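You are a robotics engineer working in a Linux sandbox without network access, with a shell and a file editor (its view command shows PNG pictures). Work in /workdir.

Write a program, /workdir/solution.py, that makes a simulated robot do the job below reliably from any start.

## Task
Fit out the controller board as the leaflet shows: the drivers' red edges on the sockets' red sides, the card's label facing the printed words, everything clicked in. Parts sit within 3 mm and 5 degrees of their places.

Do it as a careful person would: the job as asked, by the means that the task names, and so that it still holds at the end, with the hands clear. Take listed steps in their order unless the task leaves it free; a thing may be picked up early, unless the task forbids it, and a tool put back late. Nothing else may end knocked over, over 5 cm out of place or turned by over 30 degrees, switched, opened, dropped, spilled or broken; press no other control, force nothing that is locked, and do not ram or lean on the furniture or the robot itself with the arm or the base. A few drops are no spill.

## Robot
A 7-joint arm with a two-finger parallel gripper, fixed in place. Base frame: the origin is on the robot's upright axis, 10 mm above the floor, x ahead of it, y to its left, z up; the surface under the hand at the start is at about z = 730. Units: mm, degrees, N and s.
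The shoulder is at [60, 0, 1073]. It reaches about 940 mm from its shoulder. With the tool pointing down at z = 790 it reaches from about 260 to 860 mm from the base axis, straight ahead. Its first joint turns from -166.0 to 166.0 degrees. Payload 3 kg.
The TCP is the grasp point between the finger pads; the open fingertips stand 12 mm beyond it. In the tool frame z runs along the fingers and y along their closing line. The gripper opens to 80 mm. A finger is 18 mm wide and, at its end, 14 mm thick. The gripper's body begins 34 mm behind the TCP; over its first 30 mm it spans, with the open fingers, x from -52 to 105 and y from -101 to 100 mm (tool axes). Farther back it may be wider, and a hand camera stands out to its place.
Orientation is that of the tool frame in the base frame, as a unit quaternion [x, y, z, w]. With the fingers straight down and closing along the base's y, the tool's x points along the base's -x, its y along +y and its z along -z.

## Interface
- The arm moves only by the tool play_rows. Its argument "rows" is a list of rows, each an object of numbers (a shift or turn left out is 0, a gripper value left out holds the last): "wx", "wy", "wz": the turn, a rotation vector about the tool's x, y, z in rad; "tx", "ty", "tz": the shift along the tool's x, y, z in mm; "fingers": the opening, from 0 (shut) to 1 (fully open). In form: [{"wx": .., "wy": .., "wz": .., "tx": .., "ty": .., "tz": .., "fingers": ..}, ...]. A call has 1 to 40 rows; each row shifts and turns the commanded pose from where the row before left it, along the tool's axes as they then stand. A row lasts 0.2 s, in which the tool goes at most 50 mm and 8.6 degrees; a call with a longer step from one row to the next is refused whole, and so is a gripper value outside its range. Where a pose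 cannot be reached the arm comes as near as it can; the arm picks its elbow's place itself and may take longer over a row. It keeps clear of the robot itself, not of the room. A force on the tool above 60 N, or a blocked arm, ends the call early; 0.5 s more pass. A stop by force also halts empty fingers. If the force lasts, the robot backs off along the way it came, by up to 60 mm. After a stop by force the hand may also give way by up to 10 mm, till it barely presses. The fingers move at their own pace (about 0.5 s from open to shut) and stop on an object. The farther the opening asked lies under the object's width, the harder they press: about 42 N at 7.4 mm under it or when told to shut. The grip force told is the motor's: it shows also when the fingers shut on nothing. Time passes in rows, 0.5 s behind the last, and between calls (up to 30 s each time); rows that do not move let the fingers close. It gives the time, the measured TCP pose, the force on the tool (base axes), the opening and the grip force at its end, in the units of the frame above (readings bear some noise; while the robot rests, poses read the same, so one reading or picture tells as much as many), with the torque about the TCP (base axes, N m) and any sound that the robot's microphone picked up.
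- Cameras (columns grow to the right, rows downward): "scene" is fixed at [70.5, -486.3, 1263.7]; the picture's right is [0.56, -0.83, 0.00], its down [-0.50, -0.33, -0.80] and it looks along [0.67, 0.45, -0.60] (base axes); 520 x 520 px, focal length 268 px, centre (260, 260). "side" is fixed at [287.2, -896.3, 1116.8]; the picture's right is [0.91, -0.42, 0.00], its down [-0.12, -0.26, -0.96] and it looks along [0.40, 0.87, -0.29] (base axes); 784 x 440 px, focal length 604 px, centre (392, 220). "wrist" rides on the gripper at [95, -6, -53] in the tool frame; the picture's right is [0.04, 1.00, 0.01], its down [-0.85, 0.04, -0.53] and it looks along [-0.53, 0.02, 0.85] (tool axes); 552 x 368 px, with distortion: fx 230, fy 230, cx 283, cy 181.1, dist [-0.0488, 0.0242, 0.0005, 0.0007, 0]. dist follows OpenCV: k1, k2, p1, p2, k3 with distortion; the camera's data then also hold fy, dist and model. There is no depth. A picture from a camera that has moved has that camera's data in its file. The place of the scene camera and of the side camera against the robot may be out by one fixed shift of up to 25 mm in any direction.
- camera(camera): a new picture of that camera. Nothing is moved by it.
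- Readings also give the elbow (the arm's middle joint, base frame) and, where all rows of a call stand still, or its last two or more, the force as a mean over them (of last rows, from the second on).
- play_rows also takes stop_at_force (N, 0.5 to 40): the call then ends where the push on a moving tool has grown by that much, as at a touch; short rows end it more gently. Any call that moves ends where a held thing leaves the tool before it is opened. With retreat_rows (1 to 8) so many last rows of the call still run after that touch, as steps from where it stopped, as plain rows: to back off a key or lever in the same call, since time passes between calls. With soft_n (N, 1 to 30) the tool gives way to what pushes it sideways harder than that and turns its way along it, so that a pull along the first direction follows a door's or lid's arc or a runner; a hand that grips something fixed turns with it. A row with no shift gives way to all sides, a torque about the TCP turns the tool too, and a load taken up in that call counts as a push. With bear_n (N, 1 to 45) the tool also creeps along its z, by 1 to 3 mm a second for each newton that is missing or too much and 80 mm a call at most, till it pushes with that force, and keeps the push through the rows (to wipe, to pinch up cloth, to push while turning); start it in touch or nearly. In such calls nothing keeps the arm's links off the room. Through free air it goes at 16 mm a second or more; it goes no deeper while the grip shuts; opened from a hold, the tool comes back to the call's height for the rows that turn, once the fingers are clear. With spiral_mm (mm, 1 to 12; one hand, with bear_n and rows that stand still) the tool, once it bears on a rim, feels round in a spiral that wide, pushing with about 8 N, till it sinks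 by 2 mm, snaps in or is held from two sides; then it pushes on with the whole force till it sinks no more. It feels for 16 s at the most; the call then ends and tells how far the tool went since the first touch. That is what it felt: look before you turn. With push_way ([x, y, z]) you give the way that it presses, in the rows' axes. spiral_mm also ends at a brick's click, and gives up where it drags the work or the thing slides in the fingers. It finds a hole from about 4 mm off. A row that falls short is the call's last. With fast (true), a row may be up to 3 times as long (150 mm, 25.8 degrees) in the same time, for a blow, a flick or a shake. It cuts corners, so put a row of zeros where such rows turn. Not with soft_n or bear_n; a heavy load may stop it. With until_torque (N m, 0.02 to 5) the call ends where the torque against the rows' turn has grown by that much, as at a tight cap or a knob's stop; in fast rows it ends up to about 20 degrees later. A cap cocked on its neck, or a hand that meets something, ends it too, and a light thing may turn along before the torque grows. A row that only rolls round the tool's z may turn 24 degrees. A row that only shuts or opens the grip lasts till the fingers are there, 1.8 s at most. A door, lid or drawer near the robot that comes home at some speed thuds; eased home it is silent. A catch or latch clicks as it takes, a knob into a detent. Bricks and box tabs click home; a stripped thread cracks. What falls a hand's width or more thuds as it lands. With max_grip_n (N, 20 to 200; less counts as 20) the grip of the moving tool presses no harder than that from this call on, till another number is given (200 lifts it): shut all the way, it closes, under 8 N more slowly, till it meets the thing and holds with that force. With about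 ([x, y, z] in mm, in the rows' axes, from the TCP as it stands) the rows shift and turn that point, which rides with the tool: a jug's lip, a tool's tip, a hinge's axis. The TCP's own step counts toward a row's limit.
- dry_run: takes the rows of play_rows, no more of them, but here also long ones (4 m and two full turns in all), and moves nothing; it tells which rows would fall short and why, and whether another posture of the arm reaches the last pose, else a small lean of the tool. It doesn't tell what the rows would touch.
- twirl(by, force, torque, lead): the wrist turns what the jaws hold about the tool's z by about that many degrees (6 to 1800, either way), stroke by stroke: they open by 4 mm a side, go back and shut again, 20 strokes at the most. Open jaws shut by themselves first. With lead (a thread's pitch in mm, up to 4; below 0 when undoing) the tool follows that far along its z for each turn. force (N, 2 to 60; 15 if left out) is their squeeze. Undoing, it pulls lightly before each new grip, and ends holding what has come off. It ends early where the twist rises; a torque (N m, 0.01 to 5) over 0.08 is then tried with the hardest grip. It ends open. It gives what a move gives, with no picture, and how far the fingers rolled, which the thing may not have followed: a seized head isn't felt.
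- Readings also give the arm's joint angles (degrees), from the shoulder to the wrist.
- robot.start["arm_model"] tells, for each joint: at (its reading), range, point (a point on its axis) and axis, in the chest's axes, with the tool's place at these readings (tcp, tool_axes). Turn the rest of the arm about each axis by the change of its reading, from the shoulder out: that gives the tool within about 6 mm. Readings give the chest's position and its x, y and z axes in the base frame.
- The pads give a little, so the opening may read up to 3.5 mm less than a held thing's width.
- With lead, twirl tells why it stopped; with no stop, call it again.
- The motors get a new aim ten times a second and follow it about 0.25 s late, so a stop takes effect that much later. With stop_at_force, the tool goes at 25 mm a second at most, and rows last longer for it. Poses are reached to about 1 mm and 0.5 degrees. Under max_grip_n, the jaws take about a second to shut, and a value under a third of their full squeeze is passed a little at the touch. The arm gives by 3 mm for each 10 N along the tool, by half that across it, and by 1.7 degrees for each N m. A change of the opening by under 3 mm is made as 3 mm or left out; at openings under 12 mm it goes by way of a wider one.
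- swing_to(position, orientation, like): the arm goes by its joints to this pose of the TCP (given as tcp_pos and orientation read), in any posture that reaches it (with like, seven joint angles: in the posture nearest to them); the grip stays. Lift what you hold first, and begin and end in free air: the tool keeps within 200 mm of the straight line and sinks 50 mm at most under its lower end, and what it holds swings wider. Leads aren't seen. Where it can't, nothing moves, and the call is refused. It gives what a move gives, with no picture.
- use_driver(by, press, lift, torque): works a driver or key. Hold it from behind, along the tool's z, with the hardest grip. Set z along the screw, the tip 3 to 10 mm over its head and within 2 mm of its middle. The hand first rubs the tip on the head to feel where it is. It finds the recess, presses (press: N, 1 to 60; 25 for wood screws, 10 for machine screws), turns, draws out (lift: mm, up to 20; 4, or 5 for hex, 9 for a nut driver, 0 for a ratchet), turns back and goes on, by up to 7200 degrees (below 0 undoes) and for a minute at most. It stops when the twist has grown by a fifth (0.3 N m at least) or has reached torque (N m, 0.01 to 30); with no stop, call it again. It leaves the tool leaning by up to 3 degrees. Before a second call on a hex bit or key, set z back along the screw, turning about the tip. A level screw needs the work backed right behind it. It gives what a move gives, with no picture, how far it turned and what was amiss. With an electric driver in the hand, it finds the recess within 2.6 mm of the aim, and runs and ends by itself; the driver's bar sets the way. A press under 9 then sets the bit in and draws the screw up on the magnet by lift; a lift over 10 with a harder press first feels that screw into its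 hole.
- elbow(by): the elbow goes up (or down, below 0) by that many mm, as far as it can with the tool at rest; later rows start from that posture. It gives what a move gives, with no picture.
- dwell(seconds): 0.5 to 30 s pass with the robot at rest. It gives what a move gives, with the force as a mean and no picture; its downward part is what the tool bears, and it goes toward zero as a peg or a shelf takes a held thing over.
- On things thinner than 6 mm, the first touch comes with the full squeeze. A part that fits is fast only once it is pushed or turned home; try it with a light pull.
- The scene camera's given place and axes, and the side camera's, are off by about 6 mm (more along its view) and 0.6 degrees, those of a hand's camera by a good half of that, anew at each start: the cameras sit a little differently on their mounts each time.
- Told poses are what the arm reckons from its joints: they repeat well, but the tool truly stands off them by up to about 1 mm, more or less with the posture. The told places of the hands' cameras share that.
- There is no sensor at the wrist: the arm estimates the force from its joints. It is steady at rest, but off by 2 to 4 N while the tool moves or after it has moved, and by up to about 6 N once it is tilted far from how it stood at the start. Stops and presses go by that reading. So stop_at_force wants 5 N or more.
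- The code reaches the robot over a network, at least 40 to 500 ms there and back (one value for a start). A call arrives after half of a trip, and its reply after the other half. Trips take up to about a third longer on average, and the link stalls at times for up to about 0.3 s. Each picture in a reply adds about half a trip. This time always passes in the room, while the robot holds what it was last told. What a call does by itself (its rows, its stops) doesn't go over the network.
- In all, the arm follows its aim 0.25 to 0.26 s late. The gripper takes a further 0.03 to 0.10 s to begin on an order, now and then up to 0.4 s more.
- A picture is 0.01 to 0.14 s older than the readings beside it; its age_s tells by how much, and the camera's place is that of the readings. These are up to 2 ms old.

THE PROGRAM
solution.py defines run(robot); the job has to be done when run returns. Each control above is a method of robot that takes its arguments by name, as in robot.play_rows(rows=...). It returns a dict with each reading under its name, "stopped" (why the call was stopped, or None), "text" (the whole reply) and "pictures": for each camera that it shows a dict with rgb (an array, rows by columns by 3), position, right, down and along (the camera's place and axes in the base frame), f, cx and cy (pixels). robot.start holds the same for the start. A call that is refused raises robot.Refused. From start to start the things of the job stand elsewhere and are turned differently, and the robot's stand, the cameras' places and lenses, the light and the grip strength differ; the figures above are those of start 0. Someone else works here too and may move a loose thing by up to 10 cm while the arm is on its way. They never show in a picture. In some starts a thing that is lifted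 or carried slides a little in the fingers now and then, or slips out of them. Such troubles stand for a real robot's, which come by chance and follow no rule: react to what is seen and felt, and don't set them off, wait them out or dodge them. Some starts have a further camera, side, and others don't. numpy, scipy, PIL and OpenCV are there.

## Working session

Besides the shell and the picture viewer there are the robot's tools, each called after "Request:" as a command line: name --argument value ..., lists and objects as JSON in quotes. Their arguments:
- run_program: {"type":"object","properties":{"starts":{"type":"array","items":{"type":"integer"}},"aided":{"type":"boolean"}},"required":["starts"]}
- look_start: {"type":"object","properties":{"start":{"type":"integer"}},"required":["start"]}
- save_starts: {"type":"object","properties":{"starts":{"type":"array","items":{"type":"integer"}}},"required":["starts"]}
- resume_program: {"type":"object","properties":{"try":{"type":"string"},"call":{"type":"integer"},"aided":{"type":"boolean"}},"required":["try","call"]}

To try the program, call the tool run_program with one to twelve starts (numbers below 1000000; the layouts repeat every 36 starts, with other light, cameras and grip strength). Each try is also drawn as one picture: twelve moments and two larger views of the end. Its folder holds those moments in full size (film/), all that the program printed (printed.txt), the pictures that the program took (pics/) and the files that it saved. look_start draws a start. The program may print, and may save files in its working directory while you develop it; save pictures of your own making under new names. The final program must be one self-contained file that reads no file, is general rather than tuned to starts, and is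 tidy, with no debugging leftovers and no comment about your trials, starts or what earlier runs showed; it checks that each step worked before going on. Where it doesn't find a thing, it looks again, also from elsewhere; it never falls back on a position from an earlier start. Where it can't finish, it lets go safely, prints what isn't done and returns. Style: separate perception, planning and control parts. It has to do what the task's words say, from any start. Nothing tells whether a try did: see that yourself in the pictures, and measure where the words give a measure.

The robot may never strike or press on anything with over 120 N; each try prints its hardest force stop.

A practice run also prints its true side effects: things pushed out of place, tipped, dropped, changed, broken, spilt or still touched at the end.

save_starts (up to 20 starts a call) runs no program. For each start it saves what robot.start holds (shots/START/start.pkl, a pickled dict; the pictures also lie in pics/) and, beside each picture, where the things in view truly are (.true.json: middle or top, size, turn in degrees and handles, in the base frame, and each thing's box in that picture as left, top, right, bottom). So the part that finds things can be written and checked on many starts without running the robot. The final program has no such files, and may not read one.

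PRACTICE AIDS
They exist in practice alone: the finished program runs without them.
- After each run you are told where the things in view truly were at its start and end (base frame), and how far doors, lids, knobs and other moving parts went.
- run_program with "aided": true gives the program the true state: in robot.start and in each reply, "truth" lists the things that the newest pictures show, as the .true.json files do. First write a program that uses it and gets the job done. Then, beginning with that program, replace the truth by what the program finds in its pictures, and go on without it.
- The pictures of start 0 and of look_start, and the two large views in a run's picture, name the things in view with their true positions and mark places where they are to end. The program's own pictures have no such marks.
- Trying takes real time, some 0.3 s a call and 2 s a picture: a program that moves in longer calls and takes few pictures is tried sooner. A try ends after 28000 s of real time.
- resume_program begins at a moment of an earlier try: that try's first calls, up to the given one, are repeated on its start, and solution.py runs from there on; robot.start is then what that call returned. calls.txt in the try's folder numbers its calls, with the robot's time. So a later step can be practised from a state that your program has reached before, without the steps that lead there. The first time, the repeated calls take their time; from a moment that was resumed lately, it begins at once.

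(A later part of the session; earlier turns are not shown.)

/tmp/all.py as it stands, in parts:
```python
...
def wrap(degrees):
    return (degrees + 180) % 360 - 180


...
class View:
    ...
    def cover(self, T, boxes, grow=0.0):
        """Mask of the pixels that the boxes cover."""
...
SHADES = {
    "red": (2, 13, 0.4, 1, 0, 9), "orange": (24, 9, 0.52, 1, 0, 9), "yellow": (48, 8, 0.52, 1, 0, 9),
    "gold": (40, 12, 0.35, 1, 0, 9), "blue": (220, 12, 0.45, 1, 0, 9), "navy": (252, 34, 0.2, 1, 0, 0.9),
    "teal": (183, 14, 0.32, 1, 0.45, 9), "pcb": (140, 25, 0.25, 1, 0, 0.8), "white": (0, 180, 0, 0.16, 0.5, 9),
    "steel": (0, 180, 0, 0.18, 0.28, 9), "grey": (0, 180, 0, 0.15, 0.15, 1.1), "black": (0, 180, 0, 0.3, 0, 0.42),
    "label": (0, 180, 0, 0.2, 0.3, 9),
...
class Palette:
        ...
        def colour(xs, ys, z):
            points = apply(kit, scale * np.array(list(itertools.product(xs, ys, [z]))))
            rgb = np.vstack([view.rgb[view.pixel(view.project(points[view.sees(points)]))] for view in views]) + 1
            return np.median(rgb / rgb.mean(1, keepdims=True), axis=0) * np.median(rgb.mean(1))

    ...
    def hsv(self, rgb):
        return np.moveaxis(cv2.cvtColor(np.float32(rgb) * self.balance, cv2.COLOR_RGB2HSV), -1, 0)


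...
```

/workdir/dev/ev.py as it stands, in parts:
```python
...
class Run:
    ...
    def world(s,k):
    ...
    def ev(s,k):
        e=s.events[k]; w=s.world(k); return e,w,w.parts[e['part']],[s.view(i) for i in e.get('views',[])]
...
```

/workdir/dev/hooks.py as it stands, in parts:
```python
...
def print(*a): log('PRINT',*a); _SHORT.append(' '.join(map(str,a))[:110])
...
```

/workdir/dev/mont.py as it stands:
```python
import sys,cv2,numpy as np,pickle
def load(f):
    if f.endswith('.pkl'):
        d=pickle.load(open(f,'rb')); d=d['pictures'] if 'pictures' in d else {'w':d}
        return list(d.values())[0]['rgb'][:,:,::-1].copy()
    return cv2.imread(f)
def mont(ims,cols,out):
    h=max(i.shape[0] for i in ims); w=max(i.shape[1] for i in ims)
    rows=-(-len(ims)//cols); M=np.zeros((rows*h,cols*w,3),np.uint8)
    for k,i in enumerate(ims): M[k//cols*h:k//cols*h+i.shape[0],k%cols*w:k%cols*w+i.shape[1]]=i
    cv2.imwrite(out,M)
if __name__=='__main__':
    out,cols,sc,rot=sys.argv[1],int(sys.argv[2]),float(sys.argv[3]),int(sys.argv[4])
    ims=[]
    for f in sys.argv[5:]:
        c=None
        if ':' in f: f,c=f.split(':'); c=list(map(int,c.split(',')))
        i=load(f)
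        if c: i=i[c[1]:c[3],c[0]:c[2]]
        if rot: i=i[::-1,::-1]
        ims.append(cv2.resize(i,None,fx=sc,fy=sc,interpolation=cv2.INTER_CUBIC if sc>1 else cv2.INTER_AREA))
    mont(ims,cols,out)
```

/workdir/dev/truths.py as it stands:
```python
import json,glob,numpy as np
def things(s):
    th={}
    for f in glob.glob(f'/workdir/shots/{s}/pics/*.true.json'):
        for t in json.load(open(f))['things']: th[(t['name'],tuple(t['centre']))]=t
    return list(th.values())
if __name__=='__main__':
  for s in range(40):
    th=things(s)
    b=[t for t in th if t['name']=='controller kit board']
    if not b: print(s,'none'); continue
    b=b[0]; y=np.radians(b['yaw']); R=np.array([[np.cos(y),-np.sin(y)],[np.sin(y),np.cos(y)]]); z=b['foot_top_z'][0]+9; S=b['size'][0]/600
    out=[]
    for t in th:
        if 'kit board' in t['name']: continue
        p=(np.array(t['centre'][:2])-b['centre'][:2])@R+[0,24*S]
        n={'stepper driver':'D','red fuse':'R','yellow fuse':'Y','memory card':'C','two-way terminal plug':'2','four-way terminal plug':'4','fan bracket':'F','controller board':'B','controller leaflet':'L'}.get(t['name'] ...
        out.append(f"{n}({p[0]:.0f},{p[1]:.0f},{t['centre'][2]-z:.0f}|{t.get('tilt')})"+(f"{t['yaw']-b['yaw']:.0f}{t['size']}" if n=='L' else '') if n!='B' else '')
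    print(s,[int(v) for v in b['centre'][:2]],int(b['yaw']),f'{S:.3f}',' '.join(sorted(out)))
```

View /tmp/o.png

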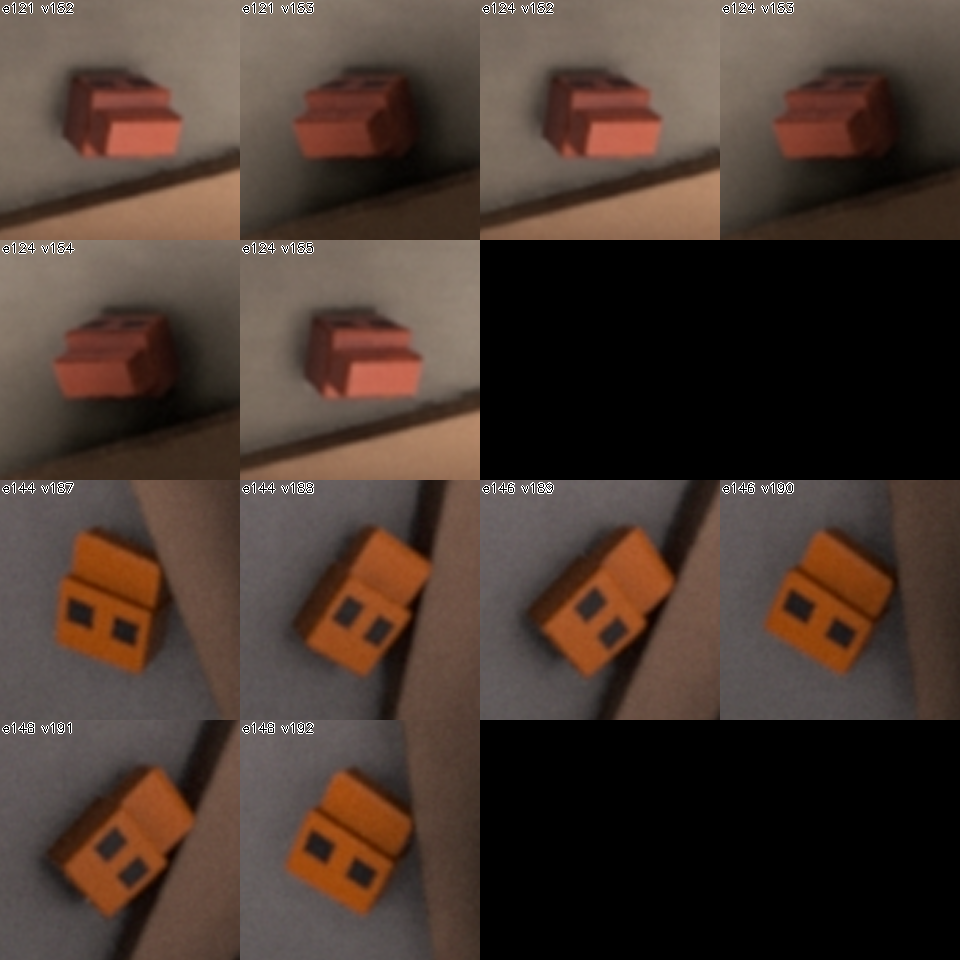

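```bash
cd /workdir; cat src/10_drawings.py
```

```text
# ======================================================================================
# The kit's drawings, at nominal size; the true scale is measured.
# Kit frame: origin on the wood under the controller's middle, y away from the printed words.
# Part frames: z up and axes as the kit's when the part is seated.
# ======================================================================================

COLOURS = {
    "wood": (205, 163, 115), "table": (150, 150, 150), "mat": (55, 105, 72), "pcb": (22, 85, 42),
    "grey": (95, 95, 100), "black": (35, 35, 37), "steel": (170, 170, 170), "white": (215, 215, 210),
    "red": (185, 38, 42), "orange": (225, 110, 30), "yellow": (215, 170, 35), "gold": (190, 150, 65),
    "blue": (25, 85, 175), "navy": (25, 42, 100), "teal": (35, 150, 145), "label": (190, 190, 190),
}

DRIVER_SOCKETS = [(x, 24) for x in (-48, -24, 0, 24, 48)]
FUSE_STANDS = [(150, -41, 7.9), (205, -41, 7.9)]
CARD_STAND = (262, -41, 0)


def draw_kit():
    """Blocks (material, box) and further lines of the wooden board with its holders."""
    blocks = [("wood", box((598, 219), (-9, 0), 0, 24))]
    blocks += [("grey", box((214, 130), (0, 4.9)))]
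    blocks += [("grey", box((9.5, 23.8), (0, 7.7), x, y))
               for x, y in ((-250, -41), (-200, -41), (-150, -41), (-225, 14), (-165, 14))]
    blocks += [("grey", box((7.9, 39.8), (0, 9.7), x, 84)) for x in (-250, -150)]
    holders = [((24, 10), (16.8, 2.2), z, x, y) for x, y, z in FUSE_STANDS]
    holders += [((32, 10), (26.2, 3.1), 9.8, *CARD_STAND[:2]),
                ((21.3, 14.3), (16.5, 9.5), 4.8, 160, 17), ((36.3, 14.3), (31.5, 9.5), 4.8, 230, 17)]
    blocks += [("grey", box(size, (0, z), x, y)) for size, _, z, x, y in holders]
    return blocks, [line for _, slot, z, x, y in holders for line in rim(slot, z, x, y)]


def draw_controller():
    blocks = [("pcb", box((179.8, 99.8), (4.9, 9.4))),
              ("black", box((13.8, 13.8), (9.4, 11), -18, -6)), ("black", box((7.6, 7.6), (9.4, 11), 22, -6))]
    lines = []
    for x, y in DRIVER_SOCKETS:
        for side, material in ((-1, "red"), (1, "black")):
            blocks.append((material, box((9.9, 24.2), (9.4, 18), x + side * 4.95, y)))
            lines += rim((2.7, 20.6), 18, x + side * 6.35, y)
        blocks.append((None, box((6, 6), (9.4, 18), x, 43)))
    for material, size, slot, z, x in (("black", (24, 11), (16.1, 2.2), 18.4, -68),
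                                       ("black", (24, 11), (16.1, 2.2), 18.4, -36),
                                       ("steel", (30.2, 8.3), (26.1, 4.2), 22.5, 0),
                                       ("orange", (19.2, 12.3), (14.2, 7.3), 18.4, 32),
                                       ("orange", (34.2, 12.3), (29.2, 7.3), 18.4, 66)):
        blocks.append((material, box(size, (9.4, z), x, -28)))
        lines += rim(slot, z, x, -28)
    for side in (-1, 1):
        blocks += [(None, box((11, 11), (9.4, 39.5), side * 74, 24)), (None, box((5, 5), (39.5, 47), side * 74, 24)),
                   (None, box((2, 116), (4.9, 14), side * 99))]
    return blocks, lines


def draw_driver():
    blocks = [("white", box((15.2, 20.3), (0, 1.6))), ("blue", box((9, 14), (1.6, 14.5))),
              ("red", box((2.2, 20.4), (0, 1.7), -6.6)), ("black", box((7, 7), (-1, 0)))]
    for x, material in ((-6.35, "red"), (6.35, "black")):
        blocks += [(material, box((2.5, 20.3), (-2.5, 0), x)), ("gold", box((0.7, 18.4), (-8.5, -2.5), x))]
    return blocks, []


def draw_fuse(colour):
    blocks = [(colour, box((17.8, 4.2), (0, 10.3))), (colour, box((19, 5), (10.3, 12.3)))]
    return blocks + [("steel", box((5.2, 0.8), (-6.4, 0), x)) for x in (-4.6, 4.6)], []


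def draw_card():
    return [("navy", box((24, 2.1), (0, 32))), ("label", box((20, 0.1), (13.6, 30), 0, -1.1)),
            ("gold", box((19, 0.1), (0.5, 7), 0, 1.1))], []


def draw_plug(ways):
    blocks = [("orange", box((7.5 * ways, 12.6), (0, 13.8))), ("orange", box((7.5 * ways - 1, 6.9), (-8, 0)))]
    for x in 7.5 * (np.arange(ways) - (ways - 1) / 2):
        blocks += [("grey", box((4.4, 0.1), (2.9, 7.9), x, y)) for y in (-6.35, 6.35)]
        blocks += [("steel", box((4, 4), (13.8, 13.9), x))]
    return blocks, []


def draw_fan():
    blocks = [("black", box((40, 40), (0, 10))), ("steel", box((14, 14), (10, 10.1))), ("teal", box((112, 44), (-4, 0)))]
    blocks += [("teal", box((6.5, 41 - 6 * i), (-4, 0), side * (59.25 + 6.5 * i))) for side in (-1, 1) for i in range(4)]
    half = np.array([(82, -10), (82, 10), (56, 22), (-56, 22)])
    lines = [line for z in (-4, 0) for line in loop([(x, y, z) for x, y in (*half, *-half)])]
    return blocks, lines + box_lines(blocks[0][1]) + circle(3, 0, -74) + circle(3, 0, 74) + circle(7.8, 10.1, sides=24)


LEAFLET_SLOPE = 62
LEAFLET_PICTURES = [(-152, 195, 85, 40), (-50, 195, 85, 45), (50, 198, 100, 80), (150, 198, 100, 80),
                    (-150, 65, 100, 90), (-48, 65, 85, 60), (52, 78, 85, 52), (151, 70, 88, 52)]


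def draw_leaflet():
    """The leaflet on its stand as a flight of steps; the origin is the middle of its front foot."""
    slope = np.tan(np.radians(LEAFLET_SLOPE))
    return [(None, np.array([[-215, z / slope - 4, z], [215, 200, z + 15]])) for z in range(0, 270, 15)], rim((420, 193), 0, 0, 96)


def face_grid(b, step, with_rims):
    """Points, normals and areas on the six faces of a box."""
    counts = np.maximum(np.ceil((b[1] - b[0]) / step), 1).astype(int)
    cell = (b[1] - b[0]) / counts
    ticks = [b[0, k] + cell[k] * (np.arange(n + 1) if with_rims else np.arange(n) + 0.5) for k, n in enumerate(counts)]
    for k, side in itertools.product(range(3), range(2)):
        points = np.stack(np.meshgrid(*[[b[side, k]] if j == k else ticks[j] for j in range(3)]), -1).reshape(-1, 3)
        yield points, np.eye(3)[k] * (2 * side - 1), cell.prod() / cell[k]


def box_points(boxes, step):
    return np.unique(np.vstack([points for b in boxes for points, _, _ in face_grid(b, step, True)]).round(3), axis=0)


def sphere_points(count):
    z, a = 1 - (2 * np.arange(count) + 1) / count, np.arange(count) * np.pi * (3 - np.sqrt(5))
    return np.c_[np.sqrt(1 - z * z) * np.cos(a), np.sqrt(1 - z * z) * np.sin(a), z]


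class Skin:
    """Small patches that cover a shape, each with its material and the sides from which it shows."""
    SIDES = sphere_points(400)

    def __init__(self, shape, step):
        patches = [(*point, *normal * area, k) for k, b in enumerate(shape.boxes)
                   for points, normal, area in face_grid(b, step, False) for point in points if area > 0.15 * step]
        patches = np.array(patches)
        points, normals = patches[:, :3], unit(patches[:, 3:6])
        shows = ~blocked(points + 0.02 * normals, self.SIDES[:, None], shape.boxes, 0.0)
        keep = (shows & (self.SIDES @ normals.T > 0.2)).mean(0) > 0.03
        self.points, self.areas = np.float32(points[keep]), np.float32(patches[keep, 3:6])
        self.shows = (shows | (self.SIDES @ normals.T < 0))[:, keep]
        self.materials = sorted(set(shape.materials))
        self.material = np.array([self.materials.index(shape.materials[int(k)]) for k in patches[keep, 6]])


class Shape:
    """A drawing at its true scale, as boxes and as points on its edges."""

    def __init__(self, drawing, scale, edge_step=1.0, block_edges=True):
        blocks, lines = drawing
        self.materials = [material for material, _ in blocks]
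        self.boxes = np.array([b for _, b in blocks]) * scale
        self.corners = np.vstack([corners(b) for b in self.boxes])
        self.middle = (self.corners.min(0) + self.corners.max(0)) / 2
        self.radius = np.linalg.norm(self.corners - self.middle, axis=1).max()
        if block_edges:
            lines = lines + [line for material, b in blocks if material not in (None, "gold") for line in box_lines(b)]
        edges = []
        for a, b in lines:
            length = np.linalg.norm(b - a)
            count = max(1, int((length - 1.5) / edge_step)) if length > 0.9 else 0
            edges += [(*scale * (a + (b - a) * (i + 1) / (count + 1)), *unit(b - a)) for i in range(count)]
        edges = np.unique(np.round(edges, 3).reshape(-1, 6), axis=0)
        self.edge_points, self.edge_ways = edges[:, :3], edges[:, 3:]

    def skin(self):
        return Skin(self, max(2.0, self.radius / 14))

    def rests(self):
        """Outward normals of the faces on which the shape can lie."""
        solid = self.boxes[np.ptp(self.boxes, axis=1).min(1) > 0.2]
        hull, faces = ConvexHull(corners(solid).reshape(-1, 3)).equations, []
        centre = np.average(self.boxes.mean(1), 0, np.prod(self.boxes[:, 1] - self.boxes[:, 0], 1))
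        for plane in hull:
            foot = centre - plane[:3] * (plane[:3] @ centre + plane[3])
            if (hull[:, :3] @ foot + hull[:, 3]).max() < 0.15 and all(angle(plane[:3], face) > 1 for face in faces):
                faces.append(plane[:3])
        return faces


class Thing:
    def __init__(self, shape, at=None):
        self.shape, self.pose = shape, at

    @property
    def middle(self):
        return apply(self.pose, self.shape.middle)

    def boxes_near(self, point, radius):
        local = apply(inverse(self.pose), point)
        boxes = self.shape.boxes
        return boxes[np.linalg.norm(local - np.clip(local, boxes[:, 0], boxes[:, 1]), axis=1) < radius]


class Part(Thing):
    """A loose part, with the ways round in which it fits. Its pose is None while it is held or has not been found."""

    def __init__(self, kind, colour, shape):
        super().__init__(shape)
        self.kind, self.colour = kind, colour
        self.ways = (np.eye(4), HALF_TURN) if kind in ("fuse", "plug", "fan") else (np.eye(4),)
        self.resting = self.seated = False


class Seat:
    """A place on the controller for parts of one shape; they enter it depth mm above home."""

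    def __init__(self, name, shape, home, depth):
        self.name, self.shape, self.home, self.depth = name, shape, home, depth
        self.part = None


def list_kit(scale):
    """The parts and their seats in the leaflet's order."""
    driver = Shape(draw_driver(), scale)
    rows = [(f"driver {i + 1}", "driver", "blue", driver, (*at, 20.5), 6) for i, at in enumerate(DRIVER_SOCKETS)]
    rows += [("the red fuse", "fuse", "red", Shape(draw_fuse("red"), scale), (-68, -28, 18.4), 6.4),
             ("the yellow fuse", "fuse", "yellow", Shape(draw_fuse("yellow"), scale), (-36, -28, 18.4), 6.4),
             ("the card", "card", "navy", Shape(draw_card(), scale), (0, -28, 9.5), 13),
             ("the two-way plug", "plug", "orange", Shape(draw_plug(2), scale), (32, -28, 18.4), 8),
             ("the four-way plug", "plug", "orange", Shape(draw_plug(4), scale), (66, -28, 18.4), 8),
             ("the fan", "fan", "teal", Shape(draw_fan(), scale, 2.5, block_edges=False), (0, 24, 43.5), 7.5)]
    return ([Part(kind, colour, shape) for _, kind, colour, shape, _, _ in rows],
            [Seat(name, shape, shift(scale * np.array(at)), scale * depth) for name, _, _, shape, at, depth in rows])
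```

```bash
cd /workdir; cat src/30_parts.py
```

```text
# ======================================================================================
# Perception: colours and parts
# ======================================================================================

# Hue with its half width, then the ranges of saturation and of brightness against the wood.
SHADES = {
    "red": (2, 13, 0.4, 1, 0, 9), "orange": (24, 9, 0.52, 1, 0, 9), "yellow": (48, 8, 0.52, 1, 0, 9),
    "gold": (40, 12, 0.35, 1, 0, 9), "blue": (220, 12, 0.45, 1, 0, 9), "navy": (252, 34, 0.2, 1, 0, 0.9),
    "teal": (183, 14, 0.32, 1, 0.45, 9), "pcb": (140, 25, 0.25, 1, 0, 0.8), "white": (0, 180, 0, 0.16, 0.5, 9),
    "steel": (0, 180, 0, 0.18, 0.28, 9), "grey": (0, 180, 0, 0.15, 0.15, 1.1), "black": (0, 180, 0, 0.3, 0, 0.42),
    "label": (0, 180, 0, 0.2, 0.3, 9),
}


def within(value, low, high, softness):
    return np.exp(-0.5 * (np.maximum(np.maximum(low - value, value - high), 0) / softness) ** 2)


class Palette:
    """The colours of the bare surfaces as this camera shows them under this light."""

    def __init__(self, views, kit, scale):
        def colour(xs, ys, z):
            points = apply(kit, scale * np.array(list(itertools.product(xs, ys, [z]))))
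            rgb = np.vstack([view.rgb[view.pixel(view.project(points[view.sees(points)]))] for view in views]) + 1
            return np.median(rgb / rgb.mean(1, keepdims=True), axis=0) * np.median(rgb.mean(1))

        grey = colour(range(-100, 101, 10), (-62, 62), 4.9)
        self.balance = np.float32(grey.mean() / grey * [0.99, 0.99, 1.02])
        floors = {"wood": colour(range(-280, 281, 10), (-78, 120), 0), "mat": colour(range(-150, 50, 10), (-130, -170), -9),
                  "table": colour(range(-340, -100, 10), (150, 180), -9), "pcb": colour(range(-80, 81, 5), (-15, 3), 9.4)}
        self.floors = {name: self.hsv(rgb[None, None])[:, 0, 0] for name, rgb in floors.items()}

    def hsv(self, rgb):
        return np.moveaxis(cv2.cvtColor(np.float32(rgb) * self.balance, cv2.COLOR_RGB2HSV), -1, 0)


class Evidence:
    """For each pixel of a view: how well a material fits it, against what is known to lie there."""

    def __init__(self, view, world, known, cell):
        self.hue, self.saturation, value = world.palette.hsv(view.rgb)
        self.noise = 2 / (value + 5)
        fits = {name: self.tinted(hue, 0, 0.8 * saturation, 1.12 * saturation)
                for name, (hue, saturation, _) in world.palette.floors.items()}
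        fits["wood"] *= view.cover(world.kit.pose, world.kit.shape.boxes[:1], 4)
        fits["pcb"] *= view.cover(world.board.pose, world.board.shape.boxes[:1], 4)
        albedo = np.array([floor[2] for floor in world.palette.floors.values()])[np.argmax(list(fits.values()), 0)]
        light = np.where(view.clear, value / albedo, np.median(value / albedo))
        light = cv2.medianBlur(np.uint8(np.clip(128 * light, 4, 255)), 2 * int(22 / cell) + 1) / np.float32(128)
        self.brightness = value / (light * world.palette.floors["wood"][2])
        fits["table"] *= ~view.cover(world.kit.pose, world.kit.shape.boxes[:1], -2)
        self.floor = np.max([fit * within(value / (light * world.palette.floors[name][2]), 0.6, 1.5, 0.1)
                             for name, fit in fits.items()], 0)
        self.open, self.taken, self.cache = view.clear.copy(), np.zeros_like(value), {}
        for thing in known:
            for material in set(thing.shape.materials) - {"wood", "pcb"}:
                mask = view.cover(thing.pose, thing.shape.boxes[[m == material for m in thing.shape.materials]], 1.0)
                if material is None:
                    self.open &= ~mask
                elif mask.any():
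                    self.taken = np.maximum(self.taken, mask * self.fit(material))

    def tinted(self, hue, spread, pale, full):
        apart = np.radians(np.maximum(np.abs(wrap(self.hue - np.float32(hue))) - spread, 0))
        return (within(self.saturation * np.cos(apart), pale, full, 0.04 + self.noise)
                * within(self.saturation * np.sin(apart), 0, 0, 0.03 + self.noise))

    def fit(self, material):
        if material not in self.cache:
            *tint, dark, bright = SHADES[material]
            fit = self.tinted(*tint) * within(self.brightness, dark, bright, 0.08)
            self.cache[material] = np.maximum(fit, 0.55 * self.fit("black")) if material == "navy" else fit
        return self.cache[material]

    def strange(self):
        return self.open * (1 - np.maximum(self.floor, self.taken))

    def of(self, material):
        """From -1, the bare floor, to 1, this material and nothing known."""
        fit, explained = self.fit(material), np.maximum(self.floor, self.taken)
        vote = (fit - explained - 0.4 * (1 - fit) * (1 - explained)) * (1 - 0.6 * self.taken) * self.open
        return np.float32(0.15 + 0.3 * vote if material == "gold" else vote) * self.open


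class PoseScore:
    """How well a shape at many poses near a point covers its colours in some views."""

    def __init__(self, views, world, known, shape, point):
        self.shape, self.point, self.cell = shape, point, max(0.55, shape.radius / 70)
        near = [(thing.pose, thing.boxes_near(point, shape.radius + 35)) for thing in known]
        self.near = [(T, boxes) for T, boxes in near if len(boxes)]
        self.cuts = [view.cut_out(point, shape.radius + 20, self.cell) for view in views]
        self.evidence = [Evidence(cut, world, known, self.cell) for cut in self.cuts]
        self.sharp = [[evidence.of(material) for material in shape.skin.materials] for evidence in self.evidence]
        self.blur(0.5)

    def blur(self, pixels):
        self.maps = [np.array([cv2.GaussianBlur(image, (0, 0), pixels) for image in images]) for images in self.sharp]

    def __call__(self, rots, middles, unhidden=itertools.repeat(True)):
        """The area that fits less the area that does not, and the whole area shown, for each pose."""
        skin, score, area = self.shape.skin, 0, 0
        points = np.float32(skin.points - self.shape.middle).T
        for cut, maps, free in zip(self.cuts, self.maps, unhidden):
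            sight, size = cut.eye - middles, maps.shape[1]
            side = np.float32(unit(np.einsum("ni,nij->nj", sight, rots)))
            weight = np.maximum(side @ skin.areas.T, 0) * skin.shows[(side @ skin.SIDES.T).argmax(1)] * free
            q = (np.float32(cut.pose[:3, :3].T @ rots).reshape(-1, 3) @ points).reshape(len(rots), 3, -1)
            q -= np.float32(sight @ cut.pose[:3, :3])[..., None]
            uv = np.clip(q[:, :2] * (np.float32(cut.focal[0]) / q[:, 2:]) + size / 2, 0, size - 1).astype(np.int32)
            votes = maps.ravel()[(np.int32(skin.material) * size + uv[:, 1]) * size + uv[:, 0]]
            nearness = ((cut.eye - self.point) ** 2).sum() / (sight ** 2).sum(1) / len(self.cuts)
            score, area = score + nearness * (weight * votes).sum(1), area + nearness * weight.sum(1)
        return score, area

    def unhidden(self, T):
        """For each view, the patches of the skin that no known thing hides."""
        points = apply(T, self.shape.skin.points)
        return [~hidden(points, cut.eye, self.near, 1.2) for cut in self.cuts]

    def at(self, T):
        score, area = self(T[None, :3, :3], apply(T, self.shape.middle)[None], self.unhidden(T))
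        return score[0], max(area[0], 30)

    def pattern(self, T):
        """How alike the pattern of colours on the shape's skin is to the drawing's, from -1 to 1."""
        skin, sums = self.shape.skin, np.zeros(3)
        drawn = hues([COLOURS[material] for material in skin.materials])[skin.material] * [1, 1, 4]
        for cut, free in zip(self.cuts, self.unhidden(T)):
            side, pixel = unit(apply(inverse(T), cut.eye) - self.shape.middle), cut.pixel(cut.project(apply(T, skin.points)))
            weight = np.maximum(skin.areas @ side, 0) * skin.shows[(skin.SIDES @ side).argmax()] * cut.clear[pixel] * free + 1e-9
            a, b = (tones - np.average(tones, 0, weight) for tones in (drawn, hues(cut.rgb[pixel]) * [1, 1, 4]))
            sums += [weight @ product.sum(1) for product in (a * b, a * a + 0.01, b * b + 0.01)]
        return sums[0] / np.sqrt(sums[1] * sums[2])

    def spill(self, T, colour):
        """How much of a colour shows just outside the shape's outline."""
        rings = [cut.cover(T, self.shape.boxes, 5) & ~cut.cover(T, self.shape.boxes, 1.5) for cut in self.cuts]
        k = self.shape.skin.materials.index(colour)
        return sum((maps[k][ring] > 0.5).sum() for maps, ring in zip(self.sharp, rings)) / (np.sum(rings) + 1)

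    def climb(self, rots, middles, stages):
        """Random steps uphill from many poses, fewer and finer stage by stage. Gives poses, the best first."""
        dice = np.random.default_rng(0)
        for keep, tries, mm, degrees, blur, rounds in stages:
            self.blur(blur)
            best = distinct(rots, middles, self(rots, middles)[0], keep)
            rots, middles = rots[best], middles[best]
            for _ in range(rounds):
                steps = dice.normal(size=(len(rots), tries, 6)) * dice.uniform(0, 1, (len(rots), tries, 2)).repeat(3, -1)
                steps[:, 0] = 0
                turned = Rotation.from_rotvec(np.radians(degrees) * steps[..., 3:].reshape(-1, 3)).as_matrix()
                rots = turned @ rots.repeat(tries, 0)
                middles = (middles[:, None] + mm * steps[..., :3]).reshape(-1, 3)
                best = self(rots, middles)[0].reshape(-1, tries).argmax(1) + np.arange(0, len(rots), tries)
                rots, middles = rots[best], middles[best]
        best = distinct(rots, middles, self(rots, middles)[0], len(rots))
        return [pose(rots[i], middles[i] - rots[i] @ self.shape.middle) for i in best]


def distinct(rots, middles, scores, count):
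    """Indices of the best poses that are not alike."""
    left, chosen = np.argsort(-scores), []
    while len(left) and len(chosen) < count:
        chosen.append(left[0])
        alike = (rots[left] * rots[left[0]]).sum((1, 2)) > 1 + 2 * np.cos(np.radians(22))
        left = left[~(alike & (np.linalg.norm(middles[left] - middles[left[0]], axis=1) < 5))]
    return chosen


ALL_TURNS = Rotation.random(1500, random_state=0).as_matrix()
CLIMB = ((70, 10, 2.0, 14, 2.5, 3), (24, 16, 1.3, 9, 1.5, 4), (6, 40, 0.7, 5, 0.7, 5))


def lay(face, T=np.eye(4)):
    """T's orientation after the least turn that brings a face's outward normal straight down."""
    normal = T[:3, :3] @ face
    axis = np.cross(normal, -EZ)
    return turn(axis if np.linalg.norm(axis) > 1e-6 else EX, angle(normal, -EZ)) @ pose(T[:3, :3])


def rested(shape, T, face, floor):
    """The shape lying on a face on a level floor, its middle where it is at T."""
    flat = lay(face, T)
    at = apply(T, shape.middle) - apply(flat, shape.middle)
    return shift(*at[:2], floor - apply(flat, shape.corners)[:, 2].min()) @ flat


def first_guesses(part, point, levels):
    """Turns and middles: the part turned any way with its main colour at the point, and resting near the point."""
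    shape = part.shape
    key = shape.skin.points[shape.skin.material == shape.skin.materials.index(part.colour)].mean(0)
    rots, middles = list(ALL_TURNS), list(point + ALL_TURNS @ (shape.middle - key))
    for face, yaw in itertools.product(shape.rests, range(0, 360, 20)):
        rot = (turn(EZ, yaw) @ lay(face))[:3, :3]
        height = ((shape.corners - shape.middle) @ face).max()
        for x, y, level in itertools.product((-5, 0, 5), (-5, 0, 5), levels):
            rots.append(rot)
            middles.append((point[0] + x, point[1] + y, level + height))
    return np.array(rots), np.array(middles)


Sighting = collections.namedtuple("Sighting", "merit pose resting colour pattern edges")


class Finder:
    """Fits a part to some views of the place round a point."""

    def __init__(self, views, world, part, point):
        self.views, self.world, self.part, self.point, self.shape = views, world, part, point, part.shape
        self.score = PoseScore(views, world, world.known(part), part.shape, point)

    def search(self):
        """The likeliest of all poses."""
        levels = self.world.levels(self.part)
        poses = self.score.climb(*first_guesses(self.part, self.point, levels), CLIMB)
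        best, area = self.score.at(poses[0])
        guesses = [(T, True) for T in self.world.slots(self.part) if np.linalg.norm(apply(T, self.shape.middle) - self.point) < 15]
        for T in (T for T in poses if self.score.at(T)[0] > best - 0.2 * area):
            guesses.append((T, False))
            low = apply(T, self.shape.corners)[:, 2].min()
            for face, floor, way in itertools.product(self.shape.rests, levels, (np.eye(4), HALF_TURN)):
                if angle(T[:3, :3] @ face, -EZ) < 32 and abs(low - floor) < 7:
                    middle = apply(T, self.shape.middle)
                    flat = rested(self.shape, shift(middle) @ way @ shift(-middle) @ T, face, floor)
                    new = not any(resting and np.less(gap(flat @ twin, U), (1.2, 8)).all() for U, resting in guesses for twin in self.part.ways)
                    if new and (way is not HALF_TURN or self.score.at(flat)[0] > best - 0.4 * area):
                        guesses.append((flat, True))
        return max((self.refine(T, resting, area) for T, resting in guesses), key=lambda sighting: sighting.merit)

    def refine(self, T, resting, area=None, loyalty=0.0):
        """Fit the edges from a pose and rate the result. The other way round is taken if it fits better by loyalty."""
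        score, area = self.score, area or self.score.at(T)[1]
        sigma = (2, 2, 0.15, 0.2, 0.2, 6) if resting else (2, 2, 2, 8, 8, 6)
        for reaches in ((4, 3), (2.5, 2, 1.5)):
            if len(self.part.ways) == 1:
                T = max(T, T @ HALF_TURN, key=lambda U: score.at(U)[0] / area + 0.5 * score.pattern(U) + loyalty * (U is T))
            T, edges = fit_edges(self.views, self.shape, T, reaches, sigma, others=score.near)
        hull = apply(T, np.vstack([self.shape.corners, self.shape.skin.points]))
        air = min([hull[:, 2].min() - self.world.table] + [box_distance(apply(inverse(U), hull), boxes).min() for U, boxes in score.near])
        slotted = angle(T[:3, 2], EZ) < 20 and any(gap(T, slot)[0] < 7 for slot in self.world.slots(self.part))
        adrift = -3 if slotted else np.clip(abs(air) - 0.8, 0, 6)
        colour, pattern = score.at(T)[0] / area, score.pattern(T)
        merit = colour + 0.5 * pattern + edges + 0.1 * resting - 0.07 * adrift - 1.5 * score.spill(T, self.part.colour)
        return Sighting(merit, T, resting, colour, pattern, edges)


def find_hold(views, world, part, hold):
    """How a part sits in the fingers, from views taken while holding it; it can only have slid or turned between the pads."""
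    middle = apply(hold, part.shape.middle)
    slips = np.array(list(itertools.product(np.arange(-9, 9.1, 1.0), np.arange(-5, 15.1, 1.0), np.arange(-40, 41, 5))))
    rots = Rotation.from_rotvec(np.radians(slips[:, 2:]) * EY).as_matrix() @ hold[:3, :3]
    middles = middle + slips[:, :1] * EX + slips[:, 1:2] * EZ
    merit = -0.012 * np.linalg.norm(slips * [1, 1, 0.3], axis=1)
    for view in views:
        score = PoseScore([view], world, world.known(part), part.shape, apply(view.tool, middle + 4 * EZ))
        merit += score(view.tool[:3, :3] @ rots, apply(view.tool, middles))[0] / max(score.at(view.tool @ hold)[1], 80) / len(views)
    best = merit.argmax()
    found = pose(rots[best], middles[best] - rots[best] @ part.shape.middle)
    found, edges = fit_edges([view.in_tool_frame() for view in views], part.shape, found, (3, 2, 1.5), (1.5, 0.3, 1.5, 0.5, 3, 0.5))
    return Sighting(merit[best] + edges, found, False, merit[best], slips[best], edges)
```

```bash
cd /workdir; W=130 dev/lg 027_start3 400 446 | grep -v "touch r\|lower\|press 5 " | tail -22; echo; W=130 dev/lg 027_start3 230 248; cat dev/ins.py; cd dev; python ins.py '027_*'
```

```text
[1158 2325s] hold fusey ev 132 v [169, 170] d [ 1. -0.2 -0.7] rot 0.5 c 0.60 e 0.71 [0. 0. 0.] T [0.8 0.5 1.2] tilt 40 
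[1166 2340s] creep 4.7 xy [-0.5 -0.3] tilt 40 F [ 1.4 -0.5 -0.4]
[1174 2350s] creep 5.8 xy [ 0.1 -0.2] tilt 40 F [ 1.3 -0.1 0.1]
[1182 2361s] creep 0.5 xy [-0.2 0.3] tilt 40 F [0.3 0.7 0. ]
[1186 2368s] swing_to [] F [-0.7, 0.4, -0.5] w 27.4 q [-51 46 14 95 56 16 -92]
[1188 2372s] swing_to [] F [0.7, -0.4, -0.4] w 27.4 q [-54 46 18 101 29 2 -56]
[1190 2375s] swing_to [] F [1.2, -0.4, -1.0] w 27.4 q [-44 44 5 104 10 2 -18]
[1192 2379s] swing_to [] F [0.8, -0.6, -0.4] w 27.4 q [-37 43 -4 104 -5 7 13]
[1196 2387s] follow [171, 172] True [-0.2 -0.6] -0.02 sc 0.16 sh 0.70
[1196 2387s] search fusey ev 133 v [171, 172] at [190.6 -38.4 9.9] tilt 0 m 1.89 c 0.82 p 0.00 e 0.77 rest T [ 0.2 -0.2 0.5] tilt 
[1196 2387s] plan fusey ev 134 seat tilt -0 yaw 95 m 1.00 bite 1.00 w 4.6 open 15.6 0.0s
[1200 2401s] creep -0.3 xy [0.6 0. ] tilt -0 F [0.4 0.1 0.6]
[1201 2403s] grip 3.6
[1206 2412s] follow [173, 174] True [0.4 0.8] 0.03 sc 0.17 sh 0.80
[1206 2412s] hold fusey ev 135 v [173, 174] d [-1.2 -0. 0.6] rot 1.5 c 0.23 e 0.62 [-1. 1. 0.] T [ 0.8 -0.2 1.1] tilt 1 
[1220 2437s] press 21 False h 4.2 F [-2.8 2.2 21.1]
[1226 2448s] play_rows ['heard: snap'] F [-6.5, 1.0, 45.7] w 3.8 q [ -41 41 18 107 -21 33 -103]
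[1226 2448s] press 50 True h -0.4 F [-7.3 1.3 45. ]
[1233 2460s] follow [175, 176] True [ 2. -1.7] 0.10 sc 0.14 sh 0.68
[1233 2460s] refine fusey ev 136 v [175, 176] at [-33.4 -26.3 20.2] tilt 0 m 1.84 c 1.00 p 0.00 e 0.63 free T [0.6 0.2 0.7] tilt 0
[1233 2460s] off [ 0. -0.3 0.3] 0.4
[1233 2460s] FIT the card

[562 1245s] creep 4.9 xy [-0.1 0.2] tilt 40 F [1.5 0.6 0.6]
[570 1256s] creep 0.3 xy [ 0.2 -0.1] tilt 40 F [ 0.4 0.6 -0.3]
[576 1268s] follow [111, 112] True [0.7 0.1] 0.31 sc 0.14 sh 0.78
[576 1268s] search fuser ev 87 v [111, 112] at [190.7 -38.4 10.3] tilt 0 m 1.96 c 0.92 p 0.00 e 0.72 rest T [ 1. -0.1 0.9] tilt 0
[576 1268s] plan fuser ev 88 seat tilt 0 yaw 94 m 1.00 bite 1.00 w 4.6 open 15.6 0.0s
[582 1280s] creep -0.3 xy [0.1 0.3] tilt 0 F [0.9 1.1 0.9]
[583 1281s] grip 3.6
[588 1291s] follow [113, 114] True [-0.1 0.2] 0.13 sc 0.17 sh 0.78
[588 1291s] hold fuser ev 89 v [113, 114] d [ 0.3 0. -0.4] rot 1.5 c 0.22 e 0.57 [1. 0. 0.] T [0.9 0.1 0.4] tilt 1 
[593 1302s] touch r7 F [0.6, 0.6, 2.8] w 3.6 q [ -17 32 -2 119 2 28 -117]
[593 1302s] lower 7.9 xy [0. 0.] tilt -0 F [0.6 0.6 2.8]
[595 1306s] press 5 False h 5.9 F [-1.8 -0.8 6.4]
[601 1317s] press 21 False h 3.5 F [-2.9 0.7 21.2]
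[606 1326s] play_rows ['heard: snap'] F [-0.3, 2.0, 28.8] w 3.6 q [ -17 33 -2 119 2 26 -117]
[606 1326s] press 50 True h -0.6 F [-0.1 1.2 27.6]
[613 1338s] follow [115, 116] True [ 3.4 -0.7] -0.22 sc 0.15 sh 0.76
[613 1338s] refine fuser ev 90 v [115, 116] at [-63.3 -26.1 20.5] tilt 1 m 1.90 c 1.00 p 0.00 e 0.69 free T [0.3 0.4 1.1] tilt 0
[613 1338s] off [-0.1 -0. 0.7] 0.8
[613 1338s] FIT the yellow fuse
import re,sys,glob
for f in sorted(glob.glob(f'/workdir/runs/{sys.argv[1]}/log.txt')):
    out=[];kind=None;cur=None
    for l in open(f):
        m=re.search(r'hold (\w+)',l)
        if m: kind=m[1][0]+(m[1][-1] if m[1][-1] in '24' else 'u' if m[1][1]=='u' else ''); cur=None
        m=re.search(r'press ([\d.]+) (\w+) h ([-\d.]+) F \[\s*(\S+)\s+(\S+)\s+([-\d.]+)',l)
        if m:
            if cur is None: cur=[kind+':']; out.append(cur)
            if m[1] in('4.5','5') and m[2]=='False': continue
            cur.append(('TOP' if m[1]=='48' else '')+f"{m[3]}/{float(m[6]):.0f}"+('*' if m[2]=='True' else ''))
    print(f.split('/')[-2],' '.join(c[0]+','.join(c[1:]) for c in out))Traceback (most recent call last):
  File "/workdir/dev/ins.py", line 9, in <module>
    if cur is None: cur=[kind+':']; out.append(cur)
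                         ~~~~^~~~
TypeError: unsupported operand type(s) for +: 'NoneType' and 'str'
```

```bash
cd /workdir/dev; sed -i 's/    if m:\n            if cur/XX/; s/out=\[\];kind=None;cur=None/out=[];kind="cal";cur=None/' ins.py; python ins.py '027_*'; grep -h "press \(21\|50\)" ../runs/027_start{3,10,11,13,14}/log.txt | sed 's/.*F \[//; s/\]//' | python -c "
import sys,numpy as np
a=np.array([l.split() for l in sys.stdin],float)
for lo,hi in((0,10),(10,20),(20,27),(27,40),(40,70)):
    b=a[(a[:,2]>lo)&(a[:,2]<=hi)]; print(lo,hi,len(b),b.mean(0).round(1),b.std(0).round(1))"
```

```text
027_start1 cal:
027_start10 cal: d:0.2/12*,0.2/12* d:-0.0/8*,-0.0/8*,-0.0/8* d:-0.2/10*,-0.2/10* d:0.2/8*,0.2/8* d:0.2/13*,0.2/13* fu:4.6/22,-0.4/29* fu:4.1/21,0.2/24* c:2.3/4*,2.3/4* p2:0.3/-2*,0.3/-2*,0.3/-2* p4:1.0/3*,1.0/3* f:0.2/22*,0.2/22*
027_start11 cal: d:-0.1/19*,-0.1/19* d:1.1/24,0.1/27* d:0.2/23*,0.2/23* d:1.0/25,0.1/34* d:-0.0/18*,-0.0/18* fu:-0.2/17*,-0.2/17* fu:5.4/23,6.0/24,-0.3/18*,-0.3/18* c:0.3/2*,0.3/2* p2:-0.0/8*,-0.0/8* p4:5.7/21,-0.8/26* f:1.3/22,0.4/39*
027_start12 cal:
027_start13 cal: d:1.1/21,0.1/24* d:-0.2/19*,-0.2/19* d:0.5/22,-0.3/30* d:0.1/23*,0.1/23* d:0.1/1*,0.1/1* fu:0.4/14*,0.4/14* fu:2.8/21,-0.2/18* c:-0.5/6*,-0.5/6* p2:-0.1/10*,-0.1/10* p4:5.0/22,-0.6/22* f:0.9/21,-0.1/30*
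027_start14 cal: d:-0.4/7*,-0.4/7* d:1.0/22,-2.0/34* d:1.4/23,-1.2/36* d:0.7/22,-2.3/41* d:1.3/21,-0.1/29* fu:2.8/24,-0.4/20* fu:3.2/22,-0.8/23* c:3.0/10*,3.0/10* p2:0.4/5*,0.4/5* p4:0.2/5*,0.2/5* f:1.2/22,-0.1/28*
027_start15 cal: d:0.4/19*,0.4/19* d:1.3/19*,1.3/19* d:0.4/13*,0.4/13* d:-0.0/20*,-0.0/20* d:0.1/12*,0.1/12* fu:0.3/7*,0.3/7* fu:1.3/5*,1.3/5* c:-0.1/12*,-0.1/12* p4:5.7/22,-3.1/27* f:1.2/24,-2.2/43*
027_start2 cal: d:-0.3/3*,-0.3/3*,-0.3/3* d:0.1/8*,0.1/8* d:0.2/6*,0.2/6*,0.2/6* d:0.1/6*,0.1/6*,0.1/6* d:-0.1/8*,-0.1/8* fu:3.9/22,0.9/21* fu:3.5/22,-0.4/31* c:0.4/7*,0.4/7* p2:0.1/8*,0.1/8* p4:-0.4/18*,-0.4/18* f:1.9/21,0.6/36*
027_start3 cal: d:-0.1/12*,-0.1/12* d:0.5/8*,0.5/8* d:0.5/17*,0.5/17* d:0.2/10*,0.2/10* d:0.4/6*,0.4/6*,0.4/6* fu:3.5/21,-0.6/28* fu:5.6/21,6.0/24,6.2/24,6.3/23,6.2/22,6.0/22,-0.3/22,-0.4/52 fu:5.8/23,6.3/25,6.3/24,0.3/22,-0.3/50 fu:5.6/23,5.9/21,6.1/23,6.2/22,6.3/26,-0.1/25,-0.5/52 fu:4.2/21,-0.4/45* c:5.2/22,-0.1/27*
027_start4 cal: d:-1.0/22,-2.1/35* d:-0.4/22,-1.6/32* d:-0.0/25,-1.3/38* d:-0.6/22,-1.8/34* d:-0.4/22,-1.6/29* fu:0.2/8*,0.2/8* fu:0.3/8*,0.3/8* c:0.7/4*,0.7/4* p2:0.4/5*,0.4/5* p4:0.7/6*,0.7/6* f:0.2/6*,0.2/6*,0.2/6*
027_start6 cal: d:0.2/7*,0.2/7* d:0.1/14*,0.1/14* d:0.4/10*,0.4/10* d:0.5/15*,0.5/15* d:1.8/15*,1.8/15* fu:1.8/10*,1.8/10* fu:-0.3/9*,-0.3/9* c:0.2/3*,0.2/3*,0.2/3* p2:5.8/23,-1.5/32* p4:6.3/22,-1.9/30* f:1.0/23,-1.7/35*
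027_start7 cal: d:0.5/10*,0.5/10* d:0.4/4*,0.4/4*,0.4/4* d:0.1/13*,0.1/13* d:-0.1/10*,-0.1/10* d:0.1/9*,0.1/9* fu:0.0/8*,0.0/8* fu:0.5/5*,0.5/5* c:0.0/5*,0.0/5*,0.0/5* p2:0.2/7*,0.2/7* p4:5.0/22,-0.8/20* f:0.8/12*,0.8/12*
0 10 30 [-1.5  0.4  6.1] [1.6 1.4 2.6]
10 20 26 [-3.3  1.  15.2] [1.2 1.7 3.3]
20 27 52 [-4.1  1.1 22.8] [1.4 1.5 1.4]
27 40 11 [-5.2  0.5 31.2] [2.4 2.  3.6]
40 70 5 [-6.1  1.3 48.1] [0.8 1.9 4.2]
```

```bash
cd /workdir/dev; cat lib.py | head -30; cat > hue.py <<'E'
from ev import *
for name in sorted(glob.glob('/workdir/runs/'+sys.argv[1]+'/data.pkl')):
    name=name.split('/')[-2]
    try: r=Run(name)
    except Exception as x: continue
    out={}
    for k,e in enumerate(r.events):
        if e['what']!='search' or e['merit']<1.1: continue
        w=r.world(k); part=w.parts[e['part']]; key=part.colour[:3]+(str(int(part.shape.radius>17)) if part.kind=='plug' else '')
        if key in out: continue
        e,w,part,vs=r.ev(k); px=[]
        for v in vs:
            m=v.cover(e['pose'],part.shape.boxes[[x==part.colour for x in part.shape.materials]],-0.7)&v.clear&~v.cover(e['pose'],part.shape.boxes[[x!=part.colour for x in part.shape.materials]],0.5 if part.kind!='card' else -0.04)
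            px.append(v.rgb[m])
        px=np.vstack(px)
        if len(px)<4: continue
        h,s,val=w.palette.hsv(px[None]); out[key]='%3.0f/%.2f'%(np.median(wrap(h-SHADES[part.colour][0]))+SHADES[part.colour][0],np.median(s))
    if out: print(name[:3],name[9:].ljust(3),' '.join(f'{k} {v}' for k,v in sorted(out.items())),'wood %.0f/%.2f'%tuple(w.palette.floors['wood'][:2]))
E
./py hue.py '02[1357]_*'
```

```text
import glob,sys,pickle,time,json
sys.path.insert(0,'/workdir/dev')
_src=''.join(open(f).read() for f in sorted(glob.glob('/workdir/src/*.py')))
open('/tmp/all.py','w').write(_src)
exec(compile(_src,'/tmp/all.py','exec'))
np.set_printoptions(precision=2,suppress=True,linewidth=200)
from mont import mont
from truths import things
RUNS=sorted(glob.glob('/workdir/runs/02[01]_start*/data.pkl'),key=lambda f:int(f.split('start')[1].split('/')[0]))
def load(f):
    d=pickle.load(open(f,'rb')); d['n']=int(f.split('start')[1].split('/')[0])
    for e in d['data']:
        e['view']=View(e['picture'],e['tool'],e['width'],d['mount']); e['view'].raw=e['picture']['rgb']
    return d
def crop(v,c,mm=22,size=120):
    uv=v.project(np.array(c,float)); r=v.focal[0]*mm/apply(inverse(v.pose),c)[2]; k=size/2/r
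    A=np.array([[k,0,size/2-k*uv[0]],[0,k,size/2-k*uv[1]]])
    return cv2.warpAffine(np.ascontiguousarray(v.raw[:,:,::-1]),A,(size,size),flags=cv2.INTER_CUBIC),A
023 1   blu 219/0.80 nav 352/0.24 ora0  22/0.68 ora1  21/0.71 red   3/0.75 tea 180/0.60 yel  49/0.84 wood 35/0.37
023 2   blu 225/0.81 nav 314/0.25 ora0  25/0.74 ora1  25/0.80 red  -1/0.60 tea 192/0.55 yel  47/0.83 wood 34/0.44
023 3   blu 217/0.72 nav 270/0.26 ora0  25/0.80 ora1  26/0.84 red  -2/0.74 tea 184/0.56 yel  46/0.85 wood 28/0.32
023 4   blu 217/0.76 nav 338/0.19 ora0  23/0.73 ora1  23/0.77 red   9/0.67 tea 177/0.54 yel  51/0.72 wood 28/0.30
023 5   blu 224/0.78 nav 363/0.23 ora0  16/0.66 ora1  18/0.70 red  13/0.89 tea 188/0.56 yel  52/0.92 wood 38/0.34
023 6   blu 222/0.83 nav 316/0.23 ora0  19/0.82 ora1  20/0.81 red  -3/0.66 tea 178/0.61 yel  44/0.81 wood 33/0.47
023 7   blu 221/0.79 nav 327/0.19 ora0  22/0.80 ora1  22/0.80 red  12/0.85 tea 194/0.63 yel  52/0.89 wood 32/0.41
023 8   blu 217/0.80 nav 335/0.25 ora0  27/0.87 ora1  29/0.92 red  -4/0.40 tea 181/0.60 yel  45/0.85 wood 36/0.43
025 1   blu 219/0.80 nav 346/0.23 ora0  22/0.69 ora1  21/0.71 red   3/0.75 tea 180/0.60 yel  49/0.83 wood 35/0.37
025 10  blu 223/0.71 nav 341/0.18 ora0  28/0.74 ora1  27/0.72 red  -2/0.68 tea 191/0.63 yel  46/0.76 wood 35/0.33
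025 11  blu 218/0.83 nav 349/0.23 ora0  27/0.86 ora1  26/0.85 red   9/0.77 tea 182/0.55 yel  52/0.87 wood 40/0.40
025 12  blu 218/0.79 nav 309/0.25 ora0  27/0.81 ora1  25/0.81 red  -6/0.78 tea 189/0.60 yel  44/0.81 wood 29/0.35
025 2   blu 225/0.82 nav 307/0.24 ora0  25/0.74 ora1  25/0.79 red  -0/0.60 tea 192/0.54 yel  47/0.82 wood 34/0.44
025 3   blu 217/0.72 ora0  25/0.80 ora1  26/0.85 red  -2/0.74 tea 184/0.56 yel  47/0.84 wood 28/0.32
025 4   blu 217/0.76 nav 347/0.20 ora0  23/0.76 ora1  23/0.76 red   9/0.67 tea 177/0.54 yel  51/0.72 wood 28/0.30
025 6   blu 222/0.83 nav 308/0.22 ora0  19/0.82 ora1  20/0.81 red  -3/0.66 tea 178/0.61 yel  44/0.83 wood 33/0.47
025 7   blu 221/0.79 nav 328/0.19 ora0  22/0.80 ora1  22/0.80 red  12/0.74 tea 194/0.63 yel  52/0.89 wood 32/0.41
025 9   blu 225/0.64 nav 261/0.18 ora0  27/0.75 ora1  26/0.77 red  10/0.77 tea 173/0.53 yel  52/0.75 wood 33/0.30
027 10  blu 223/0.71 nav 360/0.17 ora0  28/0.72 ora1  27/0.74 red  -2/0.68 tea 191/0.64 yel  45/0.71 wood 35/0.33
027 11  blu 218/0.84 nav 337/0.24 ora0  27/0.88 ora1  26/0.86 red  10/0.78 tea 182/0.61 yel  52/0.88 wood 40/0.40
027 12  blu 218/0.81 nav 278/0.22 ora0  27/0.81 ora1  25/0.79 red  -6/0.76 tea 189/0.61 yel  42/0.82 wood 29/0.35
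027 13  blu 217/0.82 nav 338/0.24 ora0  26/0.82 ora1  25/0.76 red  -6/0.68 tea 188/0.62 yel  47/0.83 wood 36/0.46
027 14  blu 220/0.73 nav 295/0.19 ora0  27/0.81 ora1  28/0.79 red  -4/0.74 tea 192/0.48 yel  44/0.93 wood 38/0.40
027 15  blu 219/0.72 nav 290/0.14 ora0  14/0.60 ora1  18/0.69 red   1/0.65 tea 180/0.54 yel  50/0.80 wood 31/0.31
027 2   blu 225/0.82 nav 299/0.26 ora0  25/0.77 ora1  24/0.76 red  -0/0.63 tea 192/0.58 yel  47/0.84 wood 34/0.44
027 3   blu 219/0.75 nav 315/0.22 ora0  25/0.79 ora1  25/0.86 red  -2/0.73 tea 184/0.61 yel  46/0.84 wood 28/0.32
027 4   blu 216/0.79 nav 339/0.20 ora0  23/0.78 ora1  23/0.74 red   8/0.69 tea 177/0.56 yel  51/0.70 wood 28/0.30
027 6   blu 222/0.85 nav 302/0.22 ora0  19/0.83 ora1  20/0.82 red  -3/0.64 tea 178/0.62 yel  44/0.81 wood 33/0.47
027 7   blu 221/0.80 nav 344/0.19 ora0  22/0.80 ora1  22/0.80 red  12/0.87 tea 194/0.63 yel  52/0.90 wood 32/0.41
```

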